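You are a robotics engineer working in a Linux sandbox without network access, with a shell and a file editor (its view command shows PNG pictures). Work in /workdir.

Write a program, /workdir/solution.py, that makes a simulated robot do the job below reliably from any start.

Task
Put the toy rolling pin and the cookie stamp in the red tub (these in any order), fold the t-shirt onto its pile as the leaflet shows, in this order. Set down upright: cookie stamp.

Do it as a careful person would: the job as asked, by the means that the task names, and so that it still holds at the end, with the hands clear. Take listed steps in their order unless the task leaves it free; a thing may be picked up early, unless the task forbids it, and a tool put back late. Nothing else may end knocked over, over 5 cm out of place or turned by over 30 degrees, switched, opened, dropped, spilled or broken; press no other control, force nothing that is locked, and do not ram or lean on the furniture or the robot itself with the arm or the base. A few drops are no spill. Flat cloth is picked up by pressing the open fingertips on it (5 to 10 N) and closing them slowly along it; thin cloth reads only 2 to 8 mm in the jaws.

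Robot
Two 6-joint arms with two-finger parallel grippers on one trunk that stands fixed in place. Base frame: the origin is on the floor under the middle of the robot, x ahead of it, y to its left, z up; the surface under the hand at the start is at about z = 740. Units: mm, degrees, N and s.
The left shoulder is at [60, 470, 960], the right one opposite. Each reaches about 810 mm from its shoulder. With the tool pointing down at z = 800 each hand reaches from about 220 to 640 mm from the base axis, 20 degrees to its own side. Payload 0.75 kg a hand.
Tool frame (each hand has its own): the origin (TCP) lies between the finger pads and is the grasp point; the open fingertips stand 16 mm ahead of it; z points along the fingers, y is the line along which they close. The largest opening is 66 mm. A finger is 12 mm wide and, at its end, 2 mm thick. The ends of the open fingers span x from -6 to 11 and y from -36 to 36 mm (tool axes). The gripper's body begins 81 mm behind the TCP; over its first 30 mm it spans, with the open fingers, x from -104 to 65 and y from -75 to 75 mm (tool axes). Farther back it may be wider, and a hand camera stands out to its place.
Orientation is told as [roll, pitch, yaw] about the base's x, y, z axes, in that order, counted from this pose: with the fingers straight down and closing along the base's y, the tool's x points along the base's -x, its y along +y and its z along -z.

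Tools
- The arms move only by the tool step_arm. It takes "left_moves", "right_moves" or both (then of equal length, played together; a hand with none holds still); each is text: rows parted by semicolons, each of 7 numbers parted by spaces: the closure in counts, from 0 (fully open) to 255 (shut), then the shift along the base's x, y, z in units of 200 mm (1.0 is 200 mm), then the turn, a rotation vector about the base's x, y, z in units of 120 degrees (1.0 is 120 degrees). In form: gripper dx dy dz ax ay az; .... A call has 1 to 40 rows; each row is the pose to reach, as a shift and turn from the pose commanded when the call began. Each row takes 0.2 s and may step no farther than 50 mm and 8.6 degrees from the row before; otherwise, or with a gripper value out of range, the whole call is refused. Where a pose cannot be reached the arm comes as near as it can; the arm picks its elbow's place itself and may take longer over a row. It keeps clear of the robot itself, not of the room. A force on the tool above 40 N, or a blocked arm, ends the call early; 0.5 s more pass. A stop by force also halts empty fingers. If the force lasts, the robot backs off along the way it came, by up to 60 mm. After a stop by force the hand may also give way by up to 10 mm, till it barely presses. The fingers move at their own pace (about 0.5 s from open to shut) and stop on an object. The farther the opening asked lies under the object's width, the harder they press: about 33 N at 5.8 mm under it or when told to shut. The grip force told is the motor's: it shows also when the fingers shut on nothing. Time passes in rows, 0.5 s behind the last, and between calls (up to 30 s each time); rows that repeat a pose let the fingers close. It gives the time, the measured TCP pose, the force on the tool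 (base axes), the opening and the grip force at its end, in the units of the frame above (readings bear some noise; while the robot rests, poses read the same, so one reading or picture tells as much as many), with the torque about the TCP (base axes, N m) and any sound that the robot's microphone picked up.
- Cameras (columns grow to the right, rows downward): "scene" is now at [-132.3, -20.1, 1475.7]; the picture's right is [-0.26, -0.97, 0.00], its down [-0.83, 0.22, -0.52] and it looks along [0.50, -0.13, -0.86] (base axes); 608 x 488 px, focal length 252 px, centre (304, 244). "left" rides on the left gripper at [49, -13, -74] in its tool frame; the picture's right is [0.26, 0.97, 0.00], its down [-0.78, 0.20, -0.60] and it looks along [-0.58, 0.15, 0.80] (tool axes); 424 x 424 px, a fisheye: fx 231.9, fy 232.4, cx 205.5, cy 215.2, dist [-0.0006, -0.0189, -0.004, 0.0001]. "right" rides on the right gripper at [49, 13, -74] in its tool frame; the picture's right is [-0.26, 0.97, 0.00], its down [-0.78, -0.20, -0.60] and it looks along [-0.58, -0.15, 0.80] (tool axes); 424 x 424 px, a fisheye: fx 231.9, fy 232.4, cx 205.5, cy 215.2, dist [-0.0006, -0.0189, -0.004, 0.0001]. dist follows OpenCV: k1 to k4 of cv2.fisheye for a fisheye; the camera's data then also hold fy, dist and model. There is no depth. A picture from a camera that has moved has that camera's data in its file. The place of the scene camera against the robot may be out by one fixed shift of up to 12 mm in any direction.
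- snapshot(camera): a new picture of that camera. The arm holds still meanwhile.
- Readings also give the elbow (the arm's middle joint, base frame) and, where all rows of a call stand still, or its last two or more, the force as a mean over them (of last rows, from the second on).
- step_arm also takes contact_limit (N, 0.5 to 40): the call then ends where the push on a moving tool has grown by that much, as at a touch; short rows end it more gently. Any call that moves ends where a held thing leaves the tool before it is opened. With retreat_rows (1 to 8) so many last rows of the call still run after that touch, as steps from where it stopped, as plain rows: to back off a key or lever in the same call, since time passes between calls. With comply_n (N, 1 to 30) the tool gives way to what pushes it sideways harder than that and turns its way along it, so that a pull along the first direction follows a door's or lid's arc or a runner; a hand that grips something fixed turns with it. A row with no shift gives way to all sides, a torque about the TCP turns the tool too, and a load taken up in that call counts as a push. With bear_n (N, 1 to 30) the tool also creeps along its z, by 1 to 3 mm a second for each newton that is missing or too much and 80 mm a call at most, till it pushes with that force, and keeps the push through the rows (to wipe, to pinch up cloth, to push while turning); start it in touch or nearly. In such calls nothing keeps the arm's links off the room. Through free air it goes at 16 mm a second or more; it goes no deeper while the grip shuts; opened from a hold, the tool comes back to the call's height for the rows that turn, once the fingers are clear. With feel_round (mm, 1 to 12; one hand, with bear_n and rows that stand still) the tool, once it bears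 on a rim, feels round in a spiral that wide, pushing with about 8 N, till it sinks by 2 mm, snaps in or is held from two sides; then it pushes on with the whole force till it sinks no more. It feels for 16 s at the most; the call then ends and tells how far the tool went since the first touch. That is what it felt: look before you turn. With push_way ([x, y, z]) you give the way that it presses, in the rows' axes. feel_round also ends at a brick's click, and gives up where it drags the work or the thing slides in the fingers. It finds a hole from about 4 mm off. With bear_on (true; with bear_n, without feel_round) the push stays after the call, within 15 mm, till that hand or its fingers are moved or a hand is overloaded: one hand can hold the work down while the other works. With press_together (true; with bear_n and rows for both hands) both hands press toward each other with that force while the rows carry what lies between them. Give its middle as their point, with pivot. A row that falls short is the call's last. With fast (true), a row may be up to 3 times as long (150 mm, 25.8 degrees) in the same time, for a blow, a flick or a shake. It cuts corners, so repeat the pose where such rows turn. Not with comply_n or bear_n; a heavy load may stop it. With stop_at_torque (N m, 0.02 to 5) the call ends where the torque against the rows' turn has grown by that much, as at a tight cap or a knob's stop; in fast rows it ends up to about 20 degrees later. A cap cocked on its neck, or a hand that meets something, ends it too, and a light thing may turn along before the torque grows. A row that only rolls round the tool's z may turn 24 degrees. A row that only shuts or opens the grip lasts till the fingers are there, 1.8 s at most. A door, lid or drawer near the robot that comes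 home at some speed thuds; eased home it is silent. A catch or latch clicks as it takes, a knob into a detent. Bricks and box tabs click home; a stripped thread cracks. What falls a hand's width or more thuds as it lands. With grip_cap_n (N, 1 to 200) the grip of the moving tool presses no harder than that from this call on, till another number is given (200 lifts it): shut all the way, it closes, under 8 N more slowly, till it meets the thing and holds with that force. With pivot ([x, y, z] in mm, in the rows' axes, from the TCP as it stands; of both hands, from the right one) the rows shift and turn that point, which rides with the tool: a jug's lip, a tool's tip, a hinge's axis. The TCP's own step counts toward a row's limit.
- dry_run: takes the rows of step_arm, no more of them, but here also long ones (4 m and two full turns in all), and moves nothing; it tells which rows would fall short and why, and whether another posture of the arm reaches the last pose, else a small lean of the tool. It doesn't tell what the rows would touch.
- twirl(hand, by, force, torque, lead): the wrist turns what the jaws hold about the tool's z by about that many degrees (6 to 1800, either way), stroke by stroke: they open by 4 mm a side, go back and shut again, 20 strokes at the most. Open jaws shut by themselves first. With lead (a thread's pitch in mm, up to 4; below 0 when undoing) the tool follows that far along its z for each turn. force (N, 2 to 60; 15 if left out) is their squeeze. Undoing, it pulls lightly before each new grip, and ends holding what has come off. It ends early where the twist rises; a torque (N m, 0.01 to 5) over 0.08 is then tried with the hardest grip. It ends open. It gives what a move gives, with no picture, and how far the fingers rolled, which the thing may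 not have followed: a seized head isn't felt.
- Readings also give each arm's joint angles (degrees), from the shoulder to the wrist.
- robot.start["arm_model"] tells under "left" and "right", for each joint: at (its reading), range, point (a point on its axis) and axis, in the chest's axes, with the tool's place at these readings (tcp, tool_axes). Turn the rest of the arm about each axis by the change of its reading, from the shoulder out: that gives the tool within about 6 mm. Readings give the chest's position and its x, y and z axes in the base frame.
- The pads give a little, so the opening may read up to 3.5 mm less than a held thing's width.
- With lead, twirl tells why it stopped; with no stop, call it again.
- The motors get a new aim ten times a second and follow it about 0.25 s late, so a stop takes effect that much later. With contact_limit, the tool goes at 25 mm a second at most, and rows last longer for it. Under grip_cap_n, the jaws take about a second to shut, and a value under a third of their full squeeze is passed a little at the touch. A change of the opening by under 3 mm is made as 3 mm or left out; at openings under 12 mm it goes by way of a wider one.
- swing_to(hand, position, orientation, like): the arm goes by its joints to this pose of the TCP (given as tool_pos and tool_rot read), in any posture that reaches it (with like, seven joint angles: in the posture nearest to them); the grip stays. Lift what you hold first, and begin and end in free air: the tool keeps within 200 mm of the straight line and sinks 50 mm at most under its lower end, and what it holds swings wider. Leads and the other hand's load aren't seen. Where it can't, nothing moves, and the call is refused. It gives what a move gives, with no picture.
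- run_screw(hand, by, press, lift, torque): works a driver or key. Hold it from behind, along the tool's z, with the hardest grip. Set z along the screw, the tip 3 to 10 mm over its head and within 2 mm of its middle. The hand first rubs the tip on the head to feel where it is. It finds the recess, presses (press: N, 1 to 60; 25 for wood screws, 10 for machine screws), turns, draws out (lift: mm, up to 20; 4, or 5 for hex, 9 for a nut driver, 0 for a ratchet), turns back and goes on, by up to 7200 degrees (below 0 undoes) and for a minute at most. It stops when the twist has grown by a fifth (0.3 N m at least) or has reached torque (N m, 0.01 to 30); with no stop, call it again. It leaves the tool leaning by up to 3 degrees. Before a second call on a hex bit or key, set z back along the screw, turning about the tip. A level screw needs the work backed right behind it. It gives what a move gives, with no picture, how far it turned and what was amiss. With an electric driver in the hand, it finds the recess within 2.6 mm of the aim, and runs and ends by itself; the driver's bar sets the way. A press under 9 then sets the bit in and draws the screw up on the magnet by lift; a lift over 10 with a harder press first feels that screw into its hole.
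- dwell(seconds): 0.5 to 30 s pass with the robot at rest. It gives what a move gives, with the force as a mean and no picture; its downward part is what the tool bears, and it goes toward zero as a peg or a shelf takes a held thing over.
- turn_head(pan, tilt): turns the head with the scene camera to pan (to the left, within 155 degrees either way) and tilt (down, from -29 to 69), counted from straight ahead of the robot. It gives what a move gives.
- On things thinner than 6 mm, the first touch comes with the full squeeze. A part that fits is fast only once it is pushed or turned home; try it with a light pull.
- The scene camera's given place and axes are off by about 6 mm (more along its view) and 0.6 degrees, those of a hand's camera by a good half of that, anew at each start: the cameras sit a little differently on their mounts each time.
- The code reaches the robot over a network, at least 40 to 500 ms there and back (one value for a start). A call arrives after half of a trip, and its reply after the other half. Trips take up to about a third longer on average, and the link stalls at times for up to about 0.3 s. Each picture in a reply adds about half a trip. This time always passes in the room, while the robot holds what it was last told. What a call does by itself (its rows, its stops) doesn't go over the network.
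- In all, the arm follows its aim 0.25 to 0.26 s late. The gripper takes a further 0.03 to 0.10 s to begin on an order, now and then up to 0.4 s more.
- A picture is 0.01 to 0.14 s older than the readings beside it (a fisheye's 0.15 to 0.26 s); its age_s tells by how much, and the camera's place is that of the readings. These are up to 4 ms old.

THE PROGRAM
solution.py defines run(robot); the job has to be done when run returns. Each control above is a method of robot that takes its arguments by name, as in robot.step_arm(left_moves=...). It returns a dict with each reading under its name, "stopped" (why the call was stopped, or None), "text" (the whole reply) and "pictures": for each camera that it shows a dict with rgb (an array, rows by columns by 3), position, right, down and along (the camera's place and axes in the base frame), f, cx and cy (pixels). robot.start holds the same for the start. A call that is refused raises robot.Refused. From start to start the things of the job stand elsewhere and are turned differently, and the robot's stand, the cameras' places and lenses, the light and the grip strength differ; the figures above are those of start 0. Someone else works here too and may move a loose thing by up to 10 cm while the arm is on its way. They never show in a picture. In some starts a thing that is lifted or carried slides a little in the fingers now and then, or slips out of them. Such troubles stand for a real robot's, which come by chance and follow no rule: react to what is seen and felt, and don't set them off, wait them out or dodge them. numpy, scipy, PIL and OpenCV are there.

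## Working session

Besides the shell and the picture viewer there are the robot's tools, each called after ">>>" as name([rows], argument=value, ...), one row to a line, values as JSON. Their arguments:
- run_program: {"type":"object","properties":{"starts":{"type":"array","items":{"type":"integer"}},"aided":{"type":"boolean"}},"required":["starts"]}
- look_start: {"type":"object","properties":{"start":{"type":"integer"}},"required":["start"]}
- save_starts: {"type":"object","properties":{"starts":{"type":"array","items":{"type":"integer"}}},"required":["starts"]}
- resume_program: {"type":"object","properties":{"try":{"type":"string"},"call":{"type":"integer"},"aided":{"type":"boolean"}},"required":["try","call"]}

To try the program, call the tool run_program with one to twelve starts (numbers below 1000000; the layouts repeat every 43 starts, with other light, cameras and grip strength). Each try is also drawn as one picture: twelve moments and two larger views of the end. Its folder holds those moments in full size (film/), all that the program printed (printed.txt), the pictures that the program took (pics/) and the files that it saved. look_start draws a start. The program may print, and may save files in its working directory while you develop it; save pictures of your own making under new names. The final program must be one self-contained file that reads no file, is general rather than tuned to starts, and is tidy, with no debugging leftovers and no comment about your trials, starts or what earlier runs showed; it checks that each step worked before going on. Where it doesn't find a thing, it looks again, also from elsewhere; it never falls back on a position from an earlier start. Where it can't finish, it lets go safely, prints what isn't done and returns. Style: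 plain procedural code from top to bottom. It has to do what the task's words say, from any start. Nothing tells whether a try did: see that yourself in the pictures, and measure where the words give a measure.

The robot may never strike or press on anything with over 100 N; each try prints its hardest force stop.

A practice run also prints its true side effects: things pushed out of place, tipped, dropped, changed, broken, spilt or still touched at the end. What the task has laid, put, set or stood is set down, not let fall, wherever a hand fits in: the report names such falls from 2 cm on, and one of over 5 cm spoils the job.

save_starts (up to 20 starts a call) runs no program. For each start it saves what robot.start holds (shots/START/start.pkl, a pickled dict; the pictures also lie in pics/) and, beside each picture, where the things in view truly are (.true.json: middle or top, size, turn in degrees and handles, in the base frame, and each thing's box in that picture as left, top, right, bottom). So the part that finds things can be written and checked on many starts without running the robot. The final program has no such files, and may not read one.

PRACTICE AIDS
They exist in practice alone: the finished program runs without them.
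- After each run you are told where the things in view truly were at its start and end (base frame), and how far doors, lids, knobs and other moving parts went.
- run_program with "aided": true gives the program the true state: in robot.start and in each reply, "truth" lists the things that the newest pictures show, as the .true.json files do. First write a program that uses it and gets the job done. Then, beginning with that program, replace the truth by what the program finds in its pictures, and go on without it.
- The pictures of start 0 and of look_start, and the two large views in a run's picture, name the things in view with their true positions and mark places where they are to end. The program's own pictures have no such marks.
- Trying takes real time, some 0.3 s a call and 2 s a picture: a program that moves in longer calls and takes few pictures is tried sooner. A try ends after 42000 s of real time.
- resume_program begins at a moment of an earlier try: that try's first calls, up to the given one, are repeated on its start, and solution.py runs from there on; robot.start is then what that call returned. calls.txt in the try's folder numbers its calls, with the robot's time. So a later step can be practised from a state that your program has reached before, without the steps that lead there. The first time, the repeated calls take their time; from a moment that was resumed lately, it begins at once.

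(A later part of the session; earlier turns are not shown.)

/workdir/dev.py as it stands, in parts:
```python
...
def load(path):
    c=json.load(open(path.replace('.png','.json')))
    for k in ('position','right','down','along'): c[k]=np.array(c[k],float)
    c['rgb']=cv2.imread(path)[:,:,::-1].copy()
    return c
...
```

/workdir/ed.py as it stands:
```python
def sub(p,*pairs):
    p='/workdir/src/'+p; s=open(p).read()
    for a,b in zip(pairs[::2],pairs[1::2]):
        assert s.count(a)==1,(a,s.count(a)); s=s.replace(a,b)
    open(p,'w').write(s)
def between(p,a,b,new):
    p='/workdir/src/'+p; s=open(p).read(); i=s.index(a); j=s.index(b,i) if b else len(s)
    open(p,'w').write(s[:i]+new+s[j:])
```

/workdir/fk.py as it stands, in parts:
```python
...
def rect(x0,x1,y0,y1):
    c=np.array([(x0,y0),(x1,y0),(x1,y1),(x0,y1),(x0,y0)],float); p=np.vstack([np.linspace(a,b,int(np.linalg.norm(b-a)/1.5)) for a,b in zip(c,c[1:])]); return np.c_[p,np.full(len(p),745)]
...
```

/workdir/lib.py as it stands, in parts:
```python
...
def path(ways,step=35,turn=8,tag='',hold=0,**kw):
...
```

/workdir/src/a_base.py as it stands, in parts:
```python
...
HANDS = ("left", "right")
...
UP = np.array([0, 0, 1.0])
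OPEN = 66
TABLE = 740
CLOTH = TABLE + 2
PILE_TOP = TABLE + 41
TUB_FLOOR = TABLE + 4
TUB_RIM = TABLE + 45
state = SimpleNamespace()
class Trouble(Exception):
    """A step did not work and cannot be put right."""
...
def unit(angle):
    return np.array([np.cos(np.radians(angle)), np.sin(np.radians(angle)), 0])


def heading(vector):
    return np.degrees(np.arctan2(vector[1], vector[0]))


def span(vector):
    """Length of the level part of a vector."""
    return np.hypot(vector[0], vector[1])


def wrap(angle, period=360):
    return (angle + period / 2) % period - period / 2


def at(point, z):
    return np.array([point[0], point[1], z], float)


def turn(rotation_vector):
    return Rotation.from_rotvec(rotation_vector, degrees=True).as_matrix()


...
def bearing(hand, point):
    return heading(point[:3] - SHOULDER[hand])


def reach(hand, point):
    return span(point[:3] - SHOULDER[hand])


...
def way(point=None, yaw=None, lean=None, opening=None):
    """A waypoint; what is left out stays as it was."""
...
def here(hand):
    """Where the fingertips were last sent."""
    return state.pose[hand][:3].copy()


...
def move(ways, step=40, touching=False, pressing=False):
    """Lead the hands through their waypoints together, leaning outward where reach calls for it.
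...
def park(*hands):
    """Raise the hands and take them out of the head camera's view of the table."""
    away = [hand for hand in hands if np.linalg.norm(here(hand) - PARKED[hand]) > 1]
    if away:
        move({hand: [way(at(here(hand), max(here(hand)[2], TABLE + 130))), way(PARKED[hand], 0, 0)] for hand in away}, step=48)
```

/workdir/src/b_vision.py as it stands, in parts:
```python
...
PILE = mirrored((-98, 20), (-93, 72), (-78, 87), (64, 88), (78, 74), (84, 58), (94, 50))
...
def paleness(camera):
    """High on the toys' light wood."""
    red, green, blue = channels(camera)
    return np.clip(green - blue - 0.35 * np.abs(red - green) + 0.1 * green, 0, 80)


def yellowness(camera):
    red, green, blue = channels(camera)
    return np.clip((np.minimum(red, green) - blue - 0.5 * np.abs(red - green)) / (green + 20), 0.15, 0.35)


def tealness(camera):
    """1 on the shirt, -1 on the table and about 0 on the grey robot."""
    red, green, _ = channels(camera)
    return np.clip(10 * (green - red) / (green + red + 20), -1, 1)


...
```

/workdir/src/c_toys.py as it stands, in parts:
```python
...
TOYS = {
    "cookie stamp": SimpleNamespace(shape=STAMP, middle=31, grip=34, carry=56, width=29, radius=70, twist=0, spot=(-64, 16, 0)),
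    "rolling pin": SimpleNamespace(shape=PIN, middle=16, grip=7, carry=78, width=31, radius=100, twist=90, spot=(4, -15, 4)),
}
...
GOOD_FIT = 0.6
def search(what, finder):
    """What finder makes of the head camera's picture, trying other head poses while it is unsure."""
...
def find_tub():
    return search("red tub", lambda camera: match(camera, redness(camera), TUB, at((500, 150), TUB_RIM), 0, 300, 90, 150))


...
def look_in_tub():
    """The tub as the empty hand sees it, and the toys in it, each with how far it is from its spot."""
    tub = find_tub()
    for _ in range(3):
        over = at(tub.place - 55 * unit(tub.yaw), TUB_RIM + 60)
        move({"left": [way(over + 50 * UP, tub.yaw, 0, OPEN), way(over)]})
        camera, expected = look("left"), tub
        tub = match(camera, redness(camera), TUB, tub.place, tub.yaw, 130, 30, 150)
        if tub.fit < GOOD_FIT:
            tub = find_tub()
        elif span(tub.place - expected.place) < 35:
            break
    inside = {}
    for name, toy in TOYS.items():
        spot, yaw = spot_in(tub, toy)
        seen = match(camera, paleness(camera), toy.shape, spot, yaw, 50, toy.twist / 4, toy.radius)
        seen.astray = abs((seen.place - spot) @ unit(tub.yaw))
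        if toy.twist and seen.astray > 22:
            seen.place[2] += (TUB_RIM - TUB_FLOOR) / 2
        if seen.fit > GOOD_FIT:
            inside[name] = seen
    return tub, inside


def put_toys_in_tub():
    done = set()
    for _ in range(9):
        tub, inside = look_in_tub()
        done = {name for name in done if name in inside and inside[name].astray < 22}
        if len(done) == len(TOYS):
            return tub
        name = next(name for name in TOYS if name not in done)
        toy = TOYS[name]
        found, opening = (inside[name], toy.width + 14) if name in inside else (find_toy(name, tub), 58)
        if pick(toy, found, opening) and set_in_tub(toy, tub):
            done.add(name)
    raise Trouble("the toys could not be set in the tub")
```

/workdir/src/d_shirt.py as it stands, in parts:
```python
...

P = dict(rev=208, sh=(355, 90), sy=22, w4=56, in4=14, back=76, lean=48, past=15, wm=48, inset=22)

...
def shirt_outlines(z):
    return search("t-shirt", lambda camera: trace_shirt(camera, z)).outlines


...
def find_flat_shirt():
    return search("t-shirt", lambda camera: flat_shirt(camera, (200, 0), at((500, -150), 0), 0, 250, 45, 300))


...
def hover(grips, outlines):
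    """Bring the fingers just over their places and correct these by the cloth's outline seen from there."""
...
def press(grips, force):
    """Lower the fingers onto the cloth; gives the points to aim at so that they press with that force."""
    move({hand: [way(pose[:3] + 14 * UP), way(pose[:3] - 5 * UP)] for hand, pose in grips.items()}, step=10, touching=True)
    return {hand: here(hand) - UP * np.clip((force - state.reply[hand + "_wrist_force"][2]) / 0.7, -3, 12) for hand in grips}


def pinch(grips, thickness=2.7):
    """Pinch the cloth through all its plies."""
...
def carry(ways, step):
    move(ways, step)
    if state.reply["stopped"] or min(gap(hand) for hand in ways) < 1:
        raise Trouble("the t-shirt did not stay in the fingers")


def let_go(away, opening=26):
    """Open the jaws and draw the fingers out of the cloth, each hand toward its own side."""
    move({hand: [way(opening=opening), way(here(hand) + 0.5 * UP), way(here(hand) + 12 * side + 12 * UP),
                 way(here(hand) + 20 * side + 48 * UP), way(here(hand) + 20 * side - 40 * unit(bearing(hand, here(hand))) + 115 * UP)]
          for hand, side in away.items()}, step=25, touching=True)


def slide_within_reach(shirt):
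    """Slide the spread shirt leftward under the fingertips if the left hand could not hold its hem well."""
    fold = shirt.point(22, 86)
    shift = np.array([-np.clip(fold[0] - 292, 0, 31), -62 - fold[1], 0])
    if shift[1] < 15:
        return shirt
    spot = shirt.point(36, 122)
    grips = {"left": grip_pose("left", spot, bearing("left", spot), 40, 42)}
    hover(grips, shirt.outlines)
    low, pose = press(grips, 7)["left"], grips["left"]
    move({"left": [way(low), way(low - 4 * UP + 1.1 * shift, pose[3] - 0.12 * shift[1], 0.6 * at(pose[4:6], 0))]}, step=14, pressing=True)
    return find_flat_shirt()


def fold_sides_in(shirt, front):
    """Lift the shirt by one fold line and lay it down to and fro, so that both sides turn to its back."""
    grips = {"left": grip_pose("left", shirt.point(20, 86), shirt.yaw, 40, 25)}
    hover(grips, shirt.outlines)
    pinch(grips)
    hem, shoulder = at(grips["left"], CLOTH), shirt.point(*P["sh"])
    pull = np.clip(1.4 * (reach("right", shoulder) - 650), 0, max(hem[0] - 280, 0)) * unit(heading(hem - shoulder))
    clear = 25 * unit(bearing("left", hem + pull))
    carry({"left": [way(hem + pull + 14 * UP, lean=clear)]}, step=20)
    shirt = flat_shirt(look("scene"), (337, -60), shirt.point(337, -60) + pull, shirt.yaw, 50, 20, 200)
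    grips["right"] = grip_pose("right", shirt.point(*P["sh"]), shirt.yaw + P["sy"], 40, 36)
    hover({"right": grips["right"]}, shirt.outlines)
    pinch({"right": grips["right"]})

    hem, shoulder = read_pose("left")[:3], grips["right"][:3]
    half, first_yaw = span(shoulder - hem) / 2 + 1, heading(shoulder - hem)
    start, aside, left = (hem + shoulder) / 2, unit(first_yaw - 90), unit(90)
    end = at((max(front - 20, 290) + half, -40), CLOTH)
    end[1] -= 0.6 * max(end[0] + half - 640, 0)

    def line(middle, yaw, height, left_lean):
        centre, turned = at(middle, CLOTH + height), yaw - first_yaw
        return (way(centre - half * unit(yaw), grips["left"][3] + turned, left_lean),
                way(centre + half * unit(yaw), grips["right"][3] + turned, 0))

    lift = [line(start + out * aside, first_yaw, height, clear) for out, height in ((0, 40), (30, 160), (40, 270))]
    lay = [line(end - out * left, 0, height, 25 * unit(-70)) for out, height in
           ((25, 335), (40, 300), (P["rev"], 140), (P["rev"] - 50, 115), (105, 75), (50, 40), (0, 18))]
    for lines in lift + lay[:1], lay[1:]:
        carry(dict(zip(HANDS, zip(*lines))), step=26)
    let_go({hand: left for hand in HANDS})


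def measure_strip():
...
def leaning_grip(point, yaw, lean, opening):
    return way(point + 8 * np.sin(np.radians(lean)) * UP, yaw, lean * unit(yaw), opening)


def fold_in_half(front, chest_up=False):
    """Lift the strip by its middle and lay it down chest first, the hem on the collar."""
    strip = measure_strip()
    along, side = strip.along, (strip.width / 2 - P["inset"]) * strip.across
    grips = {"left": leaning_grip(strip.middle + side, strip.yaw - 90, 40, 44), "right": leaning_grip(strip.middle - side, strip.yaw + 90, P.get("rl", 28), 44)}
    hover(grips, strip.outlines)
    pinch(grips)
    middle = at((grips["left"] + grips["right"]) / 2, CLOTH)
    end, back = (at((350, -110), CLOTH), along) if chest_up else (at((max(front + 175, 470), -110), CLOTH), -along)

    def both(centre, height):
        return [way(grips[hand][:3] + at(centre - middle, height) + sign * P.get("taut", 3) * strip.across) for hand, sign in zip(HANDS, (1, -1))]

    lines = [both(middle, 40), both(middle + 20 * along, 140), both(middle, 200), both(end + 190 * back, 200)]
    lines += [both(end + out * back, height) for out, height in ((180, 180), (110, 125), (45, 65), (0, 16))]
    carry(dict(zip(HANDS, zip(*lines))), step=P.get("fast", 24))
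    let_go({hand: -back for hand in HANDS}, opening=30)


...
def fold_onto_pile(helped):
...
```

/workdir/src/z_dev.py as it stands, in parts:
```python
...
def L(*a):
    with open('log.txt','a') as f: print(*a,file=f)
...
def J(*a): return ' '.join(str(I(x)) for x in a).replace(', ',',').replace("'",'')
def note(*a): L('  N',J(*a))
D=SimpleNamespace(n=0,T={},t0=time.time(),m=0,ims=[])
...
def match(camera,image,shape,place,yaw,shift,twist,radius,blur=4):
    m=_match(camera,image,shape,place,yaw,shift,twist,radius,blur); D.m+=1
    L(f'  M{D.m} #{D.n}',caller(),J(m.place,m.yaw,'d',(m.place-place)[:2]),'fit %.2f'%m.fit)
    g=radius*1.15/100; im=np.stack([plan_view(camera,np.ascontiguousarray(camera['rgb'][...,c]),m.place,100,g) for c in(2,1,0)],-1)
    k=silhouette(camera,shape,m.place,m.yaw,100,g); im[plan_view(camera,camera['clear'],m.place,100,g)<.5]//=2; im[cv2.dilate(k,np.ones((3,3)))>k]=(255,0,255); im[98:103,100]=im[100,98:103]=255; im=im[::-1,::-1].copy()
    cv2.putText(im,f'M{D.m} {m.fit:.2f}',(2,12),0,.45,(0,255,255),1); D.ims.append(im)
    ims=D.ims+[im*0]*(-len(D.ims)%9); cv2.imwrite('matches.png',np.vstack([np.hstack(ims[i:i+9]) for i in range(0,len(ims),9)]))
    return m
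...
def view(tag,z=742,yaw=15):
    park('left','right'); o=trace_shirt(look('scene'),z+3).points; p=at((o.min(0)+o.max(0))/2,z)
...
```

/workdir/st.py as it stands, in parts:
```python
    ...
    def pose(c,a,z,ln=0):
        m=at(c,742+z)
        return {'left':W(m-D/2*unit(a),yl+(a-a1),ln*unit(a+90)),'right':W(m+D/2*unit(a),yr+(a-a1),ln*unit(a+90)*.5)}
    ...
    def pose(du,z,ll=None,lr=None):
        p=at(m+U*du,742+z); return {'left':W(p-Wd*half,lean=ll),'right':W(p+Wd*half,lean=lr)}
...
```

```bash
cd /workdir; cat src/e_run.py; cat src/z_dev.py; cat mk.sh; cat ed.py; ls q; cat default_job.txt; ls
```

```text
# ---------------------------------------------------------------- the job

def begin(robot):
    state.robot, state.reply, state.bias = robot, robot.start, np.zeros(3)
    state.pose = {hand: read_pose(hand) for hand in HANDS}
    state.drag = {hand: np.zeros(3) for hand in HANDS}
    state.sent = {hand: aim(hand, state.pose[hand], 0) for hand in HANDS}


def run(robot):
    begin(robot)


# ================================================================ development harness
import os, time, traceback
def L(*a):
    with open('log.txt','a') as f: print(*a,file=f)
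def I(x):
    if isinstance(x,dict): return {k[0]:I(v) for k,v in x.items()}
    if isinstance(x,str): return x
    return np.round(np.asarray(x,float)).astype(int).tolist()
def J(*a): return ' '.join(str(I(x)) for x in a).replace(', ',',').replace("'",'')
def note(*a): L('  N',J(*a))
D=SimpleNamespace(n=0,T={},t0=time.time(),m=0,ims=[])
def caller():
    return '<'.join([f.name for f in traceback.extract_stack()[::-1] if f.name not in ('caller','step_arm','play','move','go','<module>','run','<lambda>','match','snapshot','look','wrapper') and 'solution' in f.filename or f.filename=='<string>' and f.name!='<module>'][:2])
class Logged:
    def __init__(s,r): s.r=r; s.start=r.start; s.Refused=r.Refused
    def keep(s,r):
        D.n+=1
        for t in r.get('truth',[]): D.T[t['name']]=t
        return r
    def snapshot(s,**k): return s.keep(s.r.snapshot(**k))
    def turn_head(s,**k): L('head',k); return s.keep(s.r.turn_head(**k))
    def step_arm(s,**k):
        r=s.keep(s.r.step_arm(**k)); old=state.reply; state.reply=r
        for h in HANDS:
            if h+'_moves' in k: L(f"#{D.n} {r['time_s']:.0f} [{time.time()-D.t0:.0f}] {caller()} {h[0]}",J(state.pose[h][:6],'e',read_pose(h)[:3]-here(h),'F',r[h+'_wrist_force']),'w',gap(h),J('q',r[h+'_joint angles']),'!! '+r['stopped'] if r['stopped'] else '')
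        for l in r['text'].split('\n'):
            if l and not any(l.startswith(k) for k in ('time_s','left_','right_','chest','head','right joints','left joints','stopped','stops so')): L('  !>',l)
        return r
_match=match
def match(camera,image,shape,place,yaw,shift,twist,radius,blur=4):
    m=_match(camera,image,shape,place,yaw,shift,twist,radius,blur); D.m+=1
    L(f'  M{D.m} #{D.n}',caller(),J(m.place,m.yaw,'d',(m.place-place)[:2]),'fit %.2f'%m.fit)
    g=radius*1.15/100; im=np.stack([plan_view(camera,np.ascontiguousarray(camera['rgb'][...,c]),m.place,100,g) for c in(2,1,0)],-1)
    k=silhouette(camera,shape,m.place,m.yaw,100,g); im[plan_view(camera,camera['clear'],m.place,100,g)<.5]//=2; im[cv2.dilate(k,np.ones((3,3)))>k]=(255,0,255); im[98:103,100]=im[100,98:103]=255; im=im[::-1,::-1].copy()
    cv2.putText(im,f'M{D.m} {m.fit:.2f}',(2,12),0,.45,(0,255,255),1); D.ims.append(im)
    ims=D.ims+[im*0]*(-len(D.ims)%9); cv2.imwrite('matches.png',np.vstack([np.hstack(ims[i:i+9]) for i in range(0,len(ims),9)]))
    return m
def joints(h,s):
    p,R=tool_frame(s); w=p-200*R[:,2]-SHOULDER[h]; az=heading(w); (_,e1,_),r=arm_angles(h,s); e1=np.radians(e1)
    f=w-306*(np.cos(e1)*unit(az)+np.sin(e1)*UP); f/=np.linalg.norm(f)
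    n=unit(az+90); m=np.cross(f,R[:,2]); q6=np.degrees(np.arctan2(np.linalg.norm(m),f@R[:,2])); m/=np.linalg.norm(m)
    q5=np.degrees(np.arctan2(np.cross(n,m)@f,n@m)); q7=np.degrees(np.arctan2(np.cross(m,R[:,1])@R[:,2],m@R[:,1]))
    return az,78.8-np.degrees(e1),q5,q6,q7,r
_play=play
def play(poses,*a):
    for h,ps in poses.items():
        q=np.array([joints(h,s) for s in ps]); bad=(np.abs(q[:,4])>168)|(q[:,3]<10)|(q[:,3]>122)|(q[:,5]<130)|(np.abs(q[:,2])>100)
        if bad.any(): L('  ! wrist',caller(),h,J(q[bad.argmax()],ps[bad.argmax()]))
        sl=[slack(h,s) for s in ps]
        if min(sl)<-4: L('  ! short',caller(),h,J(min(sl),ps[np.argmin(sl)]))
    n=len(ps); ds=[apart(*[poses[h][i] if h in poses else state.pose[h] for h in HANDS]) for i in range(n)]; i=np.argmin([d.min() for d in ds])
    if ds[i].min()<160: L('  ! near',caller(),i,n,J(ds[i].min(),np.unravel_index(ds[i].argmin(),(3,3))))
    return _play(poses,*a)
def shirt_truth(tag):
    t=D.T.get('teal t-shirt',{}); L('  T',tag,D.n,J(*[x for k in('top_z','corners','own_corners','neck') if k in t for x in(k[:3],t[k])]))
def view(tag,z=742,yaw=15):
    park('left','right'); o=trace_shirt(look('scene'),z+3).points; p=at((o.min(0)+o.max(0))/2,z)
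    go('right',at(p+25*unit(yaw),z+270),yaw,-6*unit(yaw),66,step=48); c=look('right'); shirt_truth(tag)
    im=np.stack([plan_view(c,np.ascontiguousarray(c['rgb'][...,k]),p+6*UP,240,1.) for k in(2,1,0)],-1)[::-1,::-1][(20 if tag=='1' else 95):(461 if tag=='1' else 386),95:386].copy()
    im[20::50,::5]=255; im[::5,45::50]=255; cv2.imwrite(f'view_{tag}.png',im); park('right')
def side_view(tag):
    c=look('scene'); u,v=[int(x) for x in pixels(c,here('right')-90*UP)]; im=np.pad(c['rgb'][...,::-1],((60,60),(60,60),(0,0)))[v:v+120,u:u+120]
    cv2.imwrite(f'view_{tag}.png',cv2.resize(im,None,fx=2.5,fy=2.5,interpolation=cv2.INTER_CUBIC))
def first():
    put_toys_in_tub(); s=find_flat_shirt(); front=s.point(0,0)[0]; s=slide_within_reach(s); fold_sides_in(s,front); view('1',yaw=90); return front
def last(pile): view('4',780); pat(pile,P.get('pz',4)); view('5',780)
def V1(**k): P.update(k); fold_in_half(first()); view('3'); last(turn_over_onto_pile())
def V2(helped,**k): P.update(k); first(); last(fold_onto_pile(helped))
def V4(**k): P.update(k); fold_in_half(first(),True); view('4')
def wake():
    for h in HANDS:
        if state.pose[h][6]<12: state.pose[h][6]=0
    move({h:[way(here(h)+UP*25),way(here(h))] for h in HANDS})
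def run(robot):
    begin(Logged(robot)); L(os.getcwd())
    for f in sorted(os.listdir('/workdir/q')):
        try: os.rename('/workdir/q/'+f,'/workdir/q_'+f); code=open('/workdir/q_'+f).read(); os.remove('/workdir/q_'+f); break
        except OSError: pass
    else: code=open('/workdir/default_job.txt').read()
    L('JOB',code)
    try: exec(code,globals())
    except Trouble as e: L('TROUBLE',e); print('TROUBLE',e)
    except Exception: L('TROUBLE',traceback.format_exc()); print(traceback.format_exc()[-400:])
def links(h,s):
    p,R=tool_frame(s); (az,e1,_),r=arm_angles(h,s); e1=np.radians(e1)
    return [SHOULDER[h],SHOULDER[h]+306*(np.cos(e1)*unit(az)+np.sin(e1)*UP),p-200*R[:,2],p-90*R[:,2]]
def apart(l,r):
    t=np.linspace(0,1,16)[:,None]; A,B=links('left',l),links('right',r)
    return np.array([[np.linalg.norm((A[i]+t*(A[i+1]-A[i]))[:,None]-(B[j]+t*(B[j+1]-B[j])),axis=2).min() for j in range(3)] for i in range(3)])
def cams(tag,names=('right','left','scene')):
    ims=[]
    for n in names:
        c=look(n); im=c['rgb'][...,::-1]
        if n=='scene':
            u,v=[int(x) for x in pixels(c,here('right')-90*UP)]; im=cv2.resize(np.pad(im,((70,70),(70,70),(0,0)))[v:v+140,u:u+140],(300,300),interpolation=cv2.INTER_CUBIC)
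        else: im=cv2.resize(im[::-1,::-1],(300,300),interpolation=cv2.INTER_AREA)
        ims.append(im)
    cv2.imwrite(f'cam_{tag}.png',np.vstack(ims))
#!/bin/bash
cd /workdir
cat src/[a-e]_*.py > solution.py
[ "$1" = final ] || cat src/z_dev.py >> solution.py
python3 -m py_compile solution.py
def sub(p,*pairs):
    p='/workdir/src/'+p; s=open(p).read()
    for a,b in zip(pairs[::2],pairs[1::2]):
        assert s.count(a)==1,(a,s.count(a)); s=s.replace(a,b)
    open(p,'w').write(s)
def between(p,a,b,new):
    p='/workdir/src/'+p; s=open(p).read(); i=s.index(a); j=s.index(b,i) if b else len(s)
    open(p,'w').write(s[:i]+new+s[j:])
V2(True)
__pycache__
cal.py
cal2.py
d_shirt_L.py.bak
default_job.txt
dev.py
e1.py
e2.py
e3.py
e4.py
e5.py
e6.py
ed.py
fake.py
fk.py
job.py
k1.txt
lib.py
lib_old.py
mk.sh
multi.py
pics
q
runs
sheet.py
shots
solution.py
src
st.py
stage.py
start0
t1.py
t2.py
t3.py
t4.py
t5.py
t6.py
tab.py
tiles.py
v
views.py
```

View /workdir/start0/pics/000_scene.png

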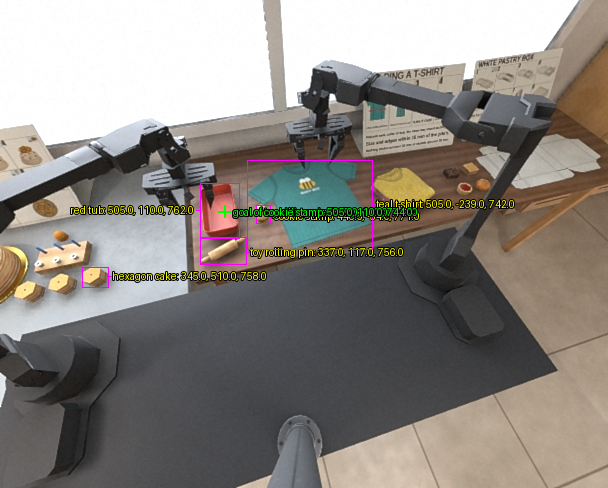

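```bash
cd /workdir; ls runs | tail -20; cat fk.py; cat k1.txt; cat views.py; cat tiles.py; python3 - <<'E'
import json,glob
for s in range(30):
    f=glob.glob(f'shots/{s}/pics/*scene.true.json')[0]
    t=json.load(open(f))
    t=t if isinstance(t,list) else t.get('things',t)
    if s==0: print(json.dumps(t)[:3000])
E
```

```text
025_start19
025_start21
025_start26
025_start3
025_start9
026_start21
027_start0
027_start1
027_start10
027_start11
027_start13
027_start15
027_start16
027_start19
027_start21
027_start26
027_start3
027_start9
028_start11
029_start11
"kinematic check of cloth moves on synthetic outlines"
import sys,os; sys.path.insert(0,'/workdir'); from fake import Fake
import solution as m; from solution import *
os.makedirs('/tmp/fk',exist_ok=True); os.chdir('/tmp/fk')
def rect(x0,x1,y0,y1):
    c=np.array([(x0,y0),(x1,y0),(x1,y1),(x0,y1),(x0,y0)],float); p=np.vstack([np.linspace(a,b,int(np.linalg.norm(b-a)/1.5)) for a,b in zip(c,c[1:])]); return np.c_[p,np.full(len(p),745)]
m.hover=lambda g,o: move({h:[p+np.r_[z*UP,0,0,0,0] for z in(80,40)] for h,p in g.items()})
m.side_view=lambda t:0
for n in sys.argv[2:]:
    open('log.txt','w').close(); begin(Logged(Fake(int(n)))); T={t['name']:t for t in state.reply['truth']}
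    exec(open('/workdir/'+sys.argv[1]).read()); print('==',n); os.system("grep -E '%s' log.txt | cut -c1-150"%os.environ.get('G','!'))
tub=find_tub(); s=find_flat_shirt(); front=s.point(0,0)[0]; x=max(front-20,290)-15
pile=find_pile(); m.look_at_pile=lambda:pile
m.shirt_outlines=lambda z:[rect(x,x+395,-200,-30)]; L('! half'); fold_in_half(front); park(*HANDS); P.update(inset=45,rl=44); fold_in_half(front,True); park(*HANDS); P.update(inset=22,rl=28)
L('! merged'); fold_onto_pile(True); park(*HANDS)
e=max(front+175,470)+15; m.shirt_outlines=lambda z:[rect(e-200,e,-195,-25)]; L('! A4'); turn_over_onto_pile()
"python3 views.py cols glob... (S=scale)"
import sys,os
from dev import *
fs=[f for g in sys.argv[2:] for f in sorted(glob.glob('runs/'+g))]; ims=[]; S=float(os.environ.get('S',1))
for f in fs:
    im=cv2.imread(f)
    if '/pics/' in f and 'scene' not in f: im=im[::-1,::-1].copy()
    if os.environ.get('C'): c=int(os.environ['C']); im=im[:,c:-c].copy()
    if S!=1: im=cv2.resize(im,None,fx=S,fy=S,interpolation=cv2.INTER_AREA)
    cv2.putText(im,f[5:].replace('start','').replace('view_','').replace('.png','').replace('pics/',''),(2,14),0,.5,(0,255,255),1); ims.append(im)
cv2.imwrite('v/a.png',grid(ims,int(sys.argv[1])))
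"python3 tiles.py RUNGLOB pattern [cols]: match tiles whose log line has pattern"
import sys,re,glob,cv2,numpy as np
ims=[]
for d in sorted(glob.glob('runs/'+sys.argv[1])):
    try: sh=cv2.imread(d+'/matches.png'); lines=open(d+'/log.txt').read().split('\n')
    except OSError: continue
    for l in lines:
        m=re.match(r'  M(\d+) ',l)
        if m and re.search(sys.argv[2],l):
            i=int(m[1])-1; t=sh[i//9*201:i//9*201+201,i%9*201:i%9*201+201].copy()
            cv2.putText(t,d.split('start')[1]+' '+re.search(r' d (\S+)',l)[1],(2,196),0,.45,(0,255,255),1); ims.append(t)
c=int(sys.argv[3]) if len(sys.argv)>3 else 8
ims+=[ims[0]*0]*(-len(ims)%c); cv2.imwrite('v/a.png',np.vstack([np.hstack(ims[i:i+c]) for i in range(0,len(ims),c)]))
[{"name": "toy rolling pin", "centre": [337.0, 117.0, 756.0], "size": [160.0, 32.0, 32.0], "yaw": -70.0, "tilt": 0, "foot_top_z": [740.0, 772.0], "box": [200, 237, 246, 264]}, {"name": "kid tub", "top": [505.0, 110.0, 744.0], "size": [101.0, 196.0], "yaw": -90.0}, {"name": "cookie stamp", "centre": [446.0, -34.0, 771.0], "size": [50.0, 50.0, 62.0], "yaw": -109.0, "tilt": 0, "foot_top_z": [740.0, 802.0], "box": [256, 205, 270, 223]}, {"name": "teal t-shirt", "centre": [505.0, -239.0, 742.0], "corners": [[287.0, -107.0, 742.0], [314.0, -407.0, 743.0], [626.0, -460.0, 743.0], [586.0, -1.0, 743.0]], "top_z": 748.0, "own_corners": [[287.0, -107.0, 742.0], [314.0, -407.0, 743.0], [626.0, -460.0, 743.0], [586.0, -1.0, 743.0]], "lies_open": 1.0, "neck": [684.0, -224.0, 742.0], "box": [247, 160, 372, 249]}, {"name": "red tub", "centre": [505.0, 110.0, 762.0], "size": [115.0, 210.0, 45.0], "yaw": -90.0, "tilt": 0, "foot_top_z": [740.0, 785.0], "box": [200, 183, 239, 238]}, {"name": "hexagon cake", "centre": [345.0, 510.0, 758.0], "size": [50.0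, 58.0, 36.0], "yaw": -90.0, "tilt": 0, "foot_top_z": [740.0, 776.0], "box": [82, 267, 108, 287]}]
```

```bash
cd /workdir; sed -n 1,40p runs/029_start11/log.txt | cut -c1-220 | grep -v '^#' | head -60; grep -E '^  (T|N) ' runs/029_start11/log.txt | cut -c1-160; cat fake.py
```

```text
/workdir/runs/029_start11
JOB def tr(tag):
    park(*HANDS); p=find_pile(); L('  P',tag,J(p.place,p.yaw),*[J(*[v for k,v in t.items() if k not in ('name','size','box') and 'size' not in k and 'box' not in k and not isinstance(v,(str,dict))]) for n,t in sorted(D.T
p=tr('0'); L(D.T['folded yellow t-shirt'])
def topdrag(p,shift,dyaw,F):
    g={'right':way(at(p.place,PILE_TOP+2),p.yaw+90,0,66)}
    move({'right':[g['right']+np.r_[z*UP,0,0,0,0] for z in (80,30)]}); low=press(g,F)['right']
    move({'right':[way(low),way(low+shift,p.yaw+90+dyaw)]},step=14,pressing=True); go('right',here('right')+60*UP)
def sidepush(p,sgn,s,off,dyaw,e,lean):
    n=unit(p.yaw+90*sgn); t=unit(p.yaw); ws=[]
    c0=at(p.place,TABLE+8)
    move({'right':[way(c0-125*n+e*t+z*UP,p.yaw+90*sgn,lean*n,66) for z in (120,30,0)]},step=30)
    for k in np.linspace(0,1,5):
        y=p.yaw+k*dyaw; n2=unit(y+90*sgn); ws.append(way(c0+k*s*unit(p.yaw+90*sgn+off)-90*n2+e*unit(y),y+90*sgn,lean*n2))
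    move({'right':ws},step=14); move({'right':[way(here('right')-25*n2),way(here('right')-25*n2+110*UP)]})
topdrag(p,np.array([-20,100,0]),20,6); p=tr('top +(-20,100) 20')
sidepush(p,-1,100,0,-20,40,30); p=tr('side back 100 -20')
sidepush(p,1,100,15,0,20,15); p=tr('side out off15')
sidepush(p,-1,100,-15,0,20,30); p=tr('side back off-15')
sidepush(p,1,100,15,30,55,15); p=tr('side out off15 +30')
topdrag(p,np.array([20,-100,0]),-30,4); p=tr('top (20,-100) -30')

  M1 #2 search<find_pile [461,-590,768] 7 d [41,-70] fit 0.90
  P 0 [461,-590,768] 7 [460,-576,750] -88 0 [737,762] [454,-583,770] -85 0 [760,781]
{'name': 'folded yellow t-shirt', 'centre': [454.0, -583.0, 770.0], 'size': [180.0, 199.0, 20.0], 'yaw': -85.0, 'tilt': 0, 'foot_top_z': [760.0, 781.0]}
  M2 #8 search<find_pile [441,-501,768] 17 d [21,19] fit 0.90
  P top +(-20,100) 20 [441,-501,768] 17 [439,-486,750] -78 0 [737,762] [435,-495,770] -76 0 [760,781]
  M3 #13 search<find_pile [459,-605,768] -6 d [39,-85] fit 0.90
  P side back 100 -20 [459,-605,768] -6 [458,-595,750] -100 0 [737,762] [453,-598,770] -97 0 [760,781]
"kinematic stand-in for the robot, to catch errors before a real try"
import sys,json,pickle,os,numpy as np,importlib.util
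from scipy.spatial.transform import Rotation as Rot
class Fake:
    class Refused(Exception): pass
    def __init__(s,n):
        s.start=pickle.load(open(f'/workdir/shots/{n}/start.pkl','rb')); s.start['truth']=json.load(open(f'/workdir/shots/{n}/pics/000_scene.true.json'))['things']; s.r=dict(s.start); s.r['text']=''
    def step_arm(s,left_moves=None,right_moves=None,**k):
        s.r=dict(s.r)
        for h,m in(('left',left_moves),('right',right_moves)):
            if not m: continue
            a=np.array([[float(x) for x in r.split()] for r in m.split(';')]); assert len(a)<=40
            b=np.vstack([np.zeros(7),a]); assert np.linalg.norm(np.diff(b[:,1:4],axis=0),axis=1).max()<=.25
            R=Rot.from_rotvec(b[:,4:]*120,degrees=True); assert np.degrees((R[1:]*R[:-1].inv()).magnitude()).max()<=8.6,np.degrees((R[1:]*R[:-1].inv()).magnitude())
            s.r[h+'_tool_pos']=(np.array(s.r[h+'_tool_pos'])+a[-1,1:4]*200).tolist(); s.r[h+'_tool_rot']=(R[-1]*Rot.from_euler('xyz',s.r[h+'_tool_rot'],degrees=True)).as_euler('xyz',degrees=True).tolist(); s.r[h+'_gripper_width']=max(3,66*(1-a[-1,0]/255))
        s.r['time_s']+=.6+.2*len(a); return s.r
    def snapshot(s,camera): return s.start
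if __name__=='__main__':
    sp=importlib.util.spec_from_file_location('sol','/workdir/solution.py'); m=importlib.util.module_from_spec(sp); sp.loader.exec_module(m)
    os.makedirs('/tmp/fk',exist_ok=True); os.chdir('/tmp/fk')
    for n in sys.argv[1:]:
        open('log.txt','w').close(); m.run(Fake(int(n))); print(n); os.system("grep -E '!' log.txt | head -%s; tail -2 log.txt | head -1 | cut -c1-30"%os.environ.get('N',5))
```

```bash
cd /workdir; grep -E 'fold_in_half|half|^  T|JOB' runs/027_start9/log.txt | cut -c1-170; python3 views.py 4 '027_start9/view_*.png' '027_start0/view_*.png'
```

```text
JOB V4(fast=45,taut=6)
  T 1 53 top 766 cor [[273,-173,743],[664,-171,748],[650,-36,743],[290,-18,742]] own [[286,-76,742],[272,-115,742],[524,-62,741],[591,-163,750]] nec [655,-127,743]
  N half -2 150 404 [442,-29,752] [442,-179,752] 2
#56 98 [446] hover<fold_in_half l [462,-52,817,-92,-2,-40] e [-3,3,-8] F [-7,7,2] w 44.5 q [44,54,0,57,39,48,-70] 
#56 98 [446] hover<fold_in_half r [458,-157,804,88,1,28] e [-1,-4,-3] F [-3,-2,2] w 45.2 q [28,33,0,96,36,43,-85] 
  M25 #57 hover<fold_in_half [464,-39,752] -5 d [2,13] fit 0.54
  M26 #58 hover<fold_in_half [468,-159,752] -2 d [10,-1] fit 0.74
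#60 103 [507] pinch<fold_in_half l [462,-52,741,-92,-2,-40] e [4,-5,4] F [2,-3,3] w 5.1 q [43,64,0,52,43,45,-75] 
#60 103 [507] pinch<fold_in_half r [468,-159,742,88,1,28] e [8,5,7] F [-4,-2,8] w 5.5 q [28,42,0,92,41,38,-90] 
#61 108 [578] carry<fold_in_half l [347,-50,765,-92,-2,-40] e [2,-3,5] F [2,-4,2] w 5.1 q [52,45,0,84,56,30,-85] 
#61 108 [578] carry<fold_in_half r [353,-170,764,88,1,28] e [2,5,7] F [2,3,3] w 5.5 q [35,25,0,120,54,27,-100] 
#62 110 [600] let_go<fold_in_half l [308,-15,880,-92,-2,-40] e [1,-1,0] F [4,-6,-3] w 30.0 q [54,24,0,98,46,33,-72] 
#62 110 [600] let_go<fold_in_half r [305,-197,879,88,1,28] e [3,0,-4] F [5,4,-3] w 30.4 q [35,1,0,129,37,38,-80] 
  T 4 66 top 778 cor [[340,-26,752],[334,-186,762],[528,-187,765],[521,-37,748]] own [[497,-49,742],[501,-182,744],[438,-83,745],[487,-143,752]] nec [521,-142,743]
```

View /workdir/v/a.png

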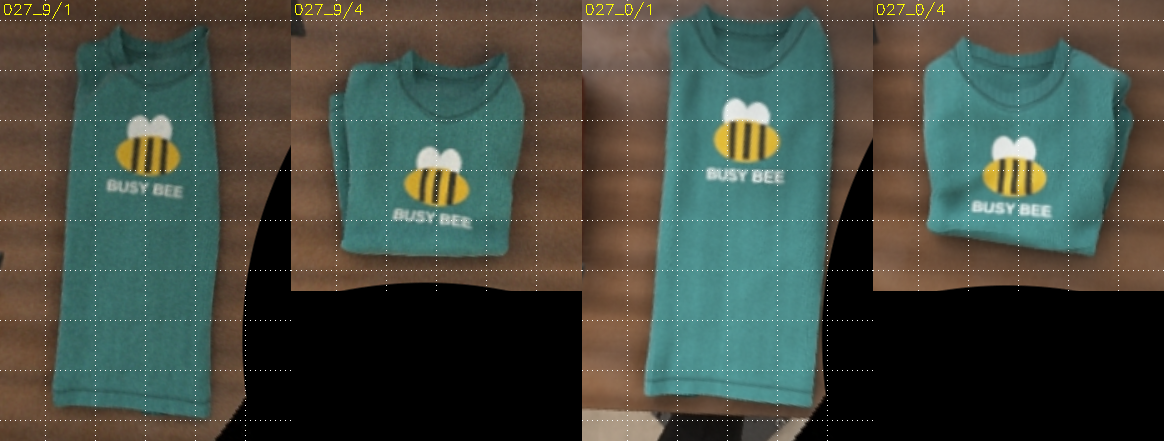

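```bash
cd /workdir; cp -r src src_027; cat > /tmp/e.py <<'E'
import sys; sys.path.insert(0,'/workdir')
from ed import *
sub('d_shirt.py',
"P = dict(rev=208, sh=(355, 90), sy=22, w4=56, in4=14, back=76, lean=48, past=15, wm=48, inset=22)",
"P = dict(rev=210, hv=77, sh=(356, 79), sy=22, inset=22, taut=6, fast=45, back=84, far=0, rl=22, drop=16)",
"""    move({hand: [way(opening=opening), way(here(hand) + 0.5 * UP), way(here(hand) + 12 * side + 12 * UP),
                 way(here(hand) + 20 * side + 48 * UP), way(here(hand) + 20 * side - 40 * unit(bearing(hand, here(hand))) + 115 * UP)]
          for hand, side in away.items()}, step=25, touching=True)
""","""    ways = {}
    for hand, side in away.items():
        point = here(hand)
        inward = np.clip(0.15 * (reach(hand, point) - 400), -20, 40) * unit(bearing(hand, point) + 180)
        ways[hand] = [way(opening=opening), way(point + 0.5 * UP), way(point + 12 * side + 12 * UP),
                      way(point + 20 * side + 48 * UP), way(point + 20 * side + inward + 115 * UP)]
    move(ways, step=25, touching=True)
""",
"fold = shirt.point(22, 86)","fold = shirt.point(22, P[\"hv\"])",
"-62 - fold[1], 0])","-68 - fold[1], 0])",
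"def fold_sides_in(shirt, front):","def fold_sides_in(shirt, front, tub):",
"shirt.point(20, 86)","shirt.point(20, P[\"hv\"])",
"""    start, aside, left = (hem + shoulder) / 2, unit(first_yaw - 90), unit(90)
    end = at((max(front - 20, 290) + half, -40), CLOTH)
    end[1] -= 0.6 * max(end[0] + half - 640, 0)
""","""    start, aside = (hem + shoulder) / 2, unit(first_yaw - 90)
    end = at((max(front - 20, 305) + half, min(tub.place[1] - 110, 5)), CLOTH)
    last_yaw = next((yaw for yaw in range(0, -20, -1) if reach("right", end + half * unit(yaw)) < 735), -20)
    left = unit(last_yaw + 90)
""",
"line(end - out * left, 0, height,","line(end - out * left, last_yaw, height,")
between('d_shirt.py','def fold_in_half',None,'''def fold_onto_pile(strip, pile, tub):
    """Lift the strip by its middle with both hands and lay it on the pile, the hem under the collar."""
    half = strip.width / 2 - P["inset"]
    left_point, right_point = (strip.middle + side * half * strip.across for side in (1, -1))
    left_lean = np.clip(0.75 * (tub.place[1] - left_point[1] - 84), 20, 42)
    grips = {"left": leaning_grip(left_point, strip.yaw - 90, left_lean, 44), "right": leaning_grip(right_point, strip.yaw + 90, P["rl"], 44)}
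    hover(grips, strip.outlines)
    pinch(grips)
    start, half = (grips["left"] + grips["right"])[:3] / 2, span(grips["left"] - grips["right"]) / 2 + P["taut"]
    end = at(pile.place - P["back"] * unit(pile.yaw), PILE_TOP + 5)

    def line(middle, yaw, height):
        return [way(middle + side * half * unit(yaw + 90) + height * UP, yaw - 90 * side, lean * unit(yaw - 90 * side))
                for side, lean in ((1, left_lean), (-1, P["rl"]))]

    lift = [line(start + out * strip.along, strip.yaw, height) for out, height in ((0, 40), (15, 140), (-15, 240))]
    lay = [line(end + out * unit(pile.yaw), pile.yaw, height) for out, height in
           ((185 + P["far"], 205), (180 + P["far"], 180), (110, 125), (45, 65), (0, P["drop"]))]
    carry(dict(zip(HANDS, zip(*lift + lay))), step=P["fast"])
    let_go({hand: -unit(pile.yaw) for hand in HANDS}, opening=30)


# ---------------------------------------------------------------- the pile
# The left hand cannot reach the pile's place, so the pile is slid to the shirt and afterwards back.

def find_pile(guess=(420, -520), shift=260):
    def finder(camera):
        return match(camera, yellowness(camera), PILE, at(guess, PILE_TOP - 13), 0, shift, 45, 150)
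    pile = search("pile", finder)
    pile.place = pile.place + state.bias
    return pile


def drag_pile(pile, shift, twist):
    """Slide the pile under the open fingertips."""
    grips = {"right": way(at(pile.place, PILE_TOP + 2), pile.yaw + 70 - twist / 2, 0, OPEN)}
    move({"right": [grips["right"] + np.r_[height * UP, 0, 0, 0, 0] for height in (80, 30)]}, step=48)
    low = press(grips, 6)["right"]
    move({"right": [way(low), way(low + 1.07 * at(shift, 0), grips["right"][3] + twist)]}, step=16, pressing=True)


def push_pile(pile, goal, side, most):
    """Push the pile by its side, to the left (1) or right (-1), at most so far along a curve to the goal.

    Gives the place that it should then have.
    """
    normal, twist, chord = pile.yaw + 90 * side, goal.yaw - pile.yaw, goal.place - pile.place
    off = wrap(heading(chord) - normal - twist / 2)
    skew = np.clip(off, -15, 15)
    length = span(chord) * np.cos(np.radians(off - skew))
    shares, pace = np.linspace(0, min(most / length, 1), 6, retstep=True)
    bends = np.clip(np.diff(twist * shares + 6 * (off - skew) * shares * (1 - shares)), -0.4 * pace * length, 0.4 * pace * length)
    offset = np.clip(175 * bends.mean() / (pace * length) + 1.6 * skew, -45, 45)
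    place, lean = at(pile.place, TABLE + 8), 15 if side > 0 else 30

    def fingers(distance, height=0):
        return way(place - distance * unit(normal) + offset * unit(normal - 90) + height * UP, normal, lean * unit(normal), OPEN)

    move({"right": [fingers(128, height) for height in (130, 30, 0)]}, step=40)
    ways = [fingers(92)]
    for bend in bends:
        place, normal = place + pace * length * unit(normal + skew + bend / 2), normal + bend
        ways.append(fingers(92))
    move({"right": ways + [fingers(125), fingers(130, 120)]}, step=15, touching=True)
    return place


def fetch_pile(pile, strip):
    """Bring the pile beside the strip, turned so that both hands reach all over it."""
    beside = strip.outlines[0][np.abs(strip.outlines[0][:, 0] - 405) < 60]
    goal = SimpleNamespace(place=at((380, beside[:, 1].min() - 116), pile.place[2]), yaw=np.clip(pile.yaw, 14, 18))
    for _ in range(7):
        twist, place = goal.yaw - pile.yaw, goal.place
        note("fetch", pile.place, pile.yaw, goal.place, goal.yaw)
        if abs(twist) < 7 and span(place - pile.place) < 10:
            return pile
        if abs(twist) >= 7:
            place = place - (30 + 2.8 * abs(twist)) * unit(pile.yaw + 90 + twist / 2)
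        if abs(twist) >= 7 and span(place - pile.place) < 35:
            place = push_pile(pile, goal, 1, span(goal.place - pile.place) - 6)
        else:
            drag_pile(pile, place - pile.place, twist)
        pile = find_pile(place, 120)
    raise Trouble("the pile could not be brought within reach of both hands")


def return_pile(pile, home):
    """Push the pile back to its place, following it by the outline of the shirt on top."""
    top = PILE_TOP + 14
    shape = [(shirt_outlines(top)[0] - pile.place) * (1, 1, 0) @ turn(pile.yaw * UP)]
    for _ in range(7):
        left = (home.place - pile.place) @ unit(pile.yaw - 90)
        note("return", pile.place, pile.yaw, home.place, home.yaw)
        if left < 7:
            break
        guess = at(push_pile(pile, home, -1, min(0.62 * left, 150) if left > 90 else left) - state.bias, top)
        pile = search("pile", lambda camera: match(camera, tealness(camera), shape, guess, pile.yaw, 90, 50, 150))
        pile.place = pile.place + state.bias
    if span(home.place - pile.place) > 40 or abs(home.yaw - pile.yaw) > 22:
        raise Trouble("the pile is not back in its place")
''')
between('z_dev.py','def first()','def wake','''def pile_truth(tag):
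    L('  P',tag,D.n,*[J(t['centre'],t['yaw']+90) for n,t in sorted(D.T.items()) if n.startswith('folded')])
def first():
    global TUBP; TUBP=put_toys_in_tub(); s=find_flat_shirt(); front=s.point(0,0)[0]; s=slide_within_reach(s); fold_sides_in(s,front,TUBP); view('1',yaw=90)
def second():
    global HOME,PL,STRIP
    STRIP=measure_strip(); HOME=find_pile(); pile_truth('home'); PL=fetch_pile(HOME,STRIP); pile_truth('work')
def third():
    fold_onto_pile(STRIP,PL,TUBP); view('4',790); pile_truth('laid')
def fourth():
    return_pile(PL,HOME); view('5',790); pile_truth('back')
def ALL(**k): P.update(k); first(); second(); third(); fourth()
''')
E
python3 /tmp/e.py; echo 'ALL()' > default_job.txt; ./mk.sh
cat > k1.txt <<'E'
tub=find_tub(); s=find_flat_shirt(); front=s.point(0,0)[0]; home=find_pile(); L('! home',J(home.place,home.yaw))
m.flat_shirt=lambda *a:s; m.find_flat_shirt=lambda:s
L('! H1'); fold_sides_in(s,front,tub); park(*HANDS)
x=max(front-20,305)-18; e=min(tub.place[1]-110,5); o=rect(-197,197,-152,8)@turn(-8*UP).T+(x+190,e,0)
m.shirt_outlines=lambda z:[o]; strip=measure_strip()
goal=SimpleNamespace(place=at((380,-255),768),yaw=14); L('! drag'); drag_pile(home,goal.place-home.place-(0,100,0),14-home.yaw); park(*HANDS)
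L('! push'); push_pile(SimpleNamespace(place=goal.place-(0,130,0),yaw=home.yaw),goal,1,130); park(*HANDS)
L('! fold'); fold_onto_pile(strip,goal,tub); park(*HANDS); pile=goal
for i in range(5):
    left=(home.place-pile.place)@unit(pile.yaw-90)
    if left<7: break
    p=push_pile(pile,home,-1,min(.62*left,150) if left>90 else left); pile=SimpleNamespace(place=p,yaw=state.pose['right'][3]+90); L('! ret',J(p,pile.yaw)); park(*HANDS)
E
python3 fk.py k1.txt 21 1 0 16 3 2>&1 | cut -c1-140
```

```text
! home [506,-608,768] -19
! H1
  ! wrist pinch<fold_sides_in left [-64,68,0,2,0,553] [378,-187,731,-64,24,-50,40]
  ! wrist carry<fold_sides_in right [25,65,0,5,25,568] [740,-147,794,0,53,25,0]
  ! short carry<fold_sides_in right -52 [764,-83,760,0,48,27,0]
  ! wrist let_go<fold_sides_in right [30,71,-20,3,49,591] [750,-75,847,0,62,34,26]
  ! short let_go<fold_sides_in right -53 [768,-72,772,0,53,29,26]
! drag
! push
! fold
! ret [452,-386,748] 11
! ret [500,-519,748] -4
! ret [506,-607,748] -19
! home [381,-454,768] 11
! H1
  ! wrist pinch<fold_sides_in left [-64,68,0,2,0,553] [378,-187,731,-64,24,-50,40]
  ! wrist carry<fold_sides_in right [28,54,0,10,29,577] [755,-93,1077,0,73,40,0]
  ! wrist carry<fold_sides_in right [26,66,0,4,26,571] [740,-133,794,0,54,27,0]
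  ! short carry<fold_sides_in right -59 [764,-69,760,0,48,27,0]
  ! wrist let_go<fold_sides_in right [31,75,-10,5,40,598] [751,-62,846,0,62,36,26]
  ! short let_go<fold_sides_in right -59 [764,-69,760,0,48,27,26]
  ! wrist park right [29,53,3,10,26,556] [707,-107,882,0,52,30,26]
! drag
! push
! fold
! ret [382,-375,748] 12
! ret [381,-452,748] 11
! home [431,-564,768] 19
! H1
  ! wrist pinch<fold_sides_in left [-64,68,0,4,0,555] [378,-187,731,-64,24,-49,40]
  ! wrist carry<fold_sides_in right [28,53,0,8,29,576] [755,-93,1077,0,74,40,0]
  ! wrist carry<fold_sides_in right [26,66,0,4,26,571] [740,-133,794,0,54,27,0]
  ! short carry<fold_sides_in right -59 [764,-69,760,0,48,27,0]
  ! wrist let_go<fold_sides_in right [31,75,-10,5,40,598] [751,-62,846,0,62,36,26]
  ! short let_go<fold_sides_in right -59 [764,-69,760,0,48,27,26]
  ! wrist park right [29,53,3,10,26,556] [707,-107,882,0,52,30,26]
! drag
! push
! fold
! ret [401,-404,748] 17
! ret [419,-502,748] 18
! ret [431,-563,748] 19
! home [386,-550,768] -26
! H1
  ! wrist pinch<fold_sides_in left [-64,68,0,5,0,556] [378,-187,732,-64,23,-48,40]
  ! wrist carry<fold_sides_in right [28,53,0,8,29,576] [755,-93,1077,0,74,40,0]
  ! wrist carry<fold_sides_in right [26,66,0,4,26,571] [740,-133,794,0,54,27,0]
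  ! short carry<fold_sides_in right -59 [764,-69,760,0,48,27,0]
  ! wrist let_go<fold_sides_in right [31,75,-10,5,40,598] [751,-62,846,0,62,36,26]
  ! short let_go<fold_sides_in right -59 [764,-69,760,0,48,27,26]
  ! wrist park right [29,53,3,10,26,556] [707,-107,882,0,52,30,26]
! drag
! push
! fold
! ret [408,-402,748] -6
! ret [401,-494,748] -18
! ret [386,-550,748] -26
! home [461,-515,768] -14
! H1
  ! wrist pinch<fold_sides_in left [-64,68,0,4,0,555] [378,-187,731,-64,24,-49,40]
  ! wrist carry<fold_sides_in right [28,53,0,8,29,576] [755,-93,1077,0,74,40,0]
  ! wrist carry<fold_sides_in right [26,66,0,4,26,571] [740,-133,794,0,54,27,0]
  ! short carry<fold_sides_in right -59 [764,-69,760,0,48,27,0]
  ! wrist let_go<fold_sides_in right [31,75,-10,5,40,598] [751,-62,846,0,62,36,26]
  ! short let_go<fold_sides_in right -59 [764,-69,760,0,48,27,26]
  ! wrist park right [29,53,3,10,26,556] [707,-107,882,0,52,30,26]
! drag
! push
! fold
! ret [440,-392,748] 2
! ret [457,-467,748] -7
! ret [461,-514,748] -14
== 21
== 1
== 0
== 16
== 3
```

```bash
cd /workdir; cat > /tmp/e.py <<'E'
import sys; sys.path.insert(0,'/workdir')
from ed import *
sub('c_toys.py',
"""        seen = match(camera, paleness(camera), toy.shape, spot, yaw, 50, toy.twist / 4, toy.radius)
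        seen.astray = abs((seen.place - spot) @ unit(tub.yaw))
        if toy.twist and seen.astray > 22:
            seen.place[2] += (TUB_RIM - TUB_FLOOR) / 2
        if seen.fit > GOOD_FIT:
            inside[name] = seen
""","""        for along in 0, 65, 130:
            seen = match(camera, paleness(camera), toy.shape, spot + along * unit(tub.yaw), yaw, 45, toy.twist / 4, toy.radius)
            if seen.fit > GOOD_FIT or toy.twist:
                break
        seen.astray = abs((seen.place - spot) @ unit(tub.yaw)) > 22
        if toy.twist and seen.astray:
            seen.place[2] += (TUB_RIM - TUB_FLOOR) / 2
        if seen.fit > GOOD_FIT and abs((seen.place - tub.place) @ unit(tub.yaw + 90)) < 45:
            inside[name] = seen
    if len(inside) == len(TOYS):
        inside["cookie stamp"].astray = False
""",
"name in inside and inside[name].astray < 22}","name in inside and not inside[name].astray}",
"each with how far it is from its spot.","each marked if it has to be set anew.")
E
python3 /tmp/e.py; ./mk.sh; ls q
```

```text
(no output)
```

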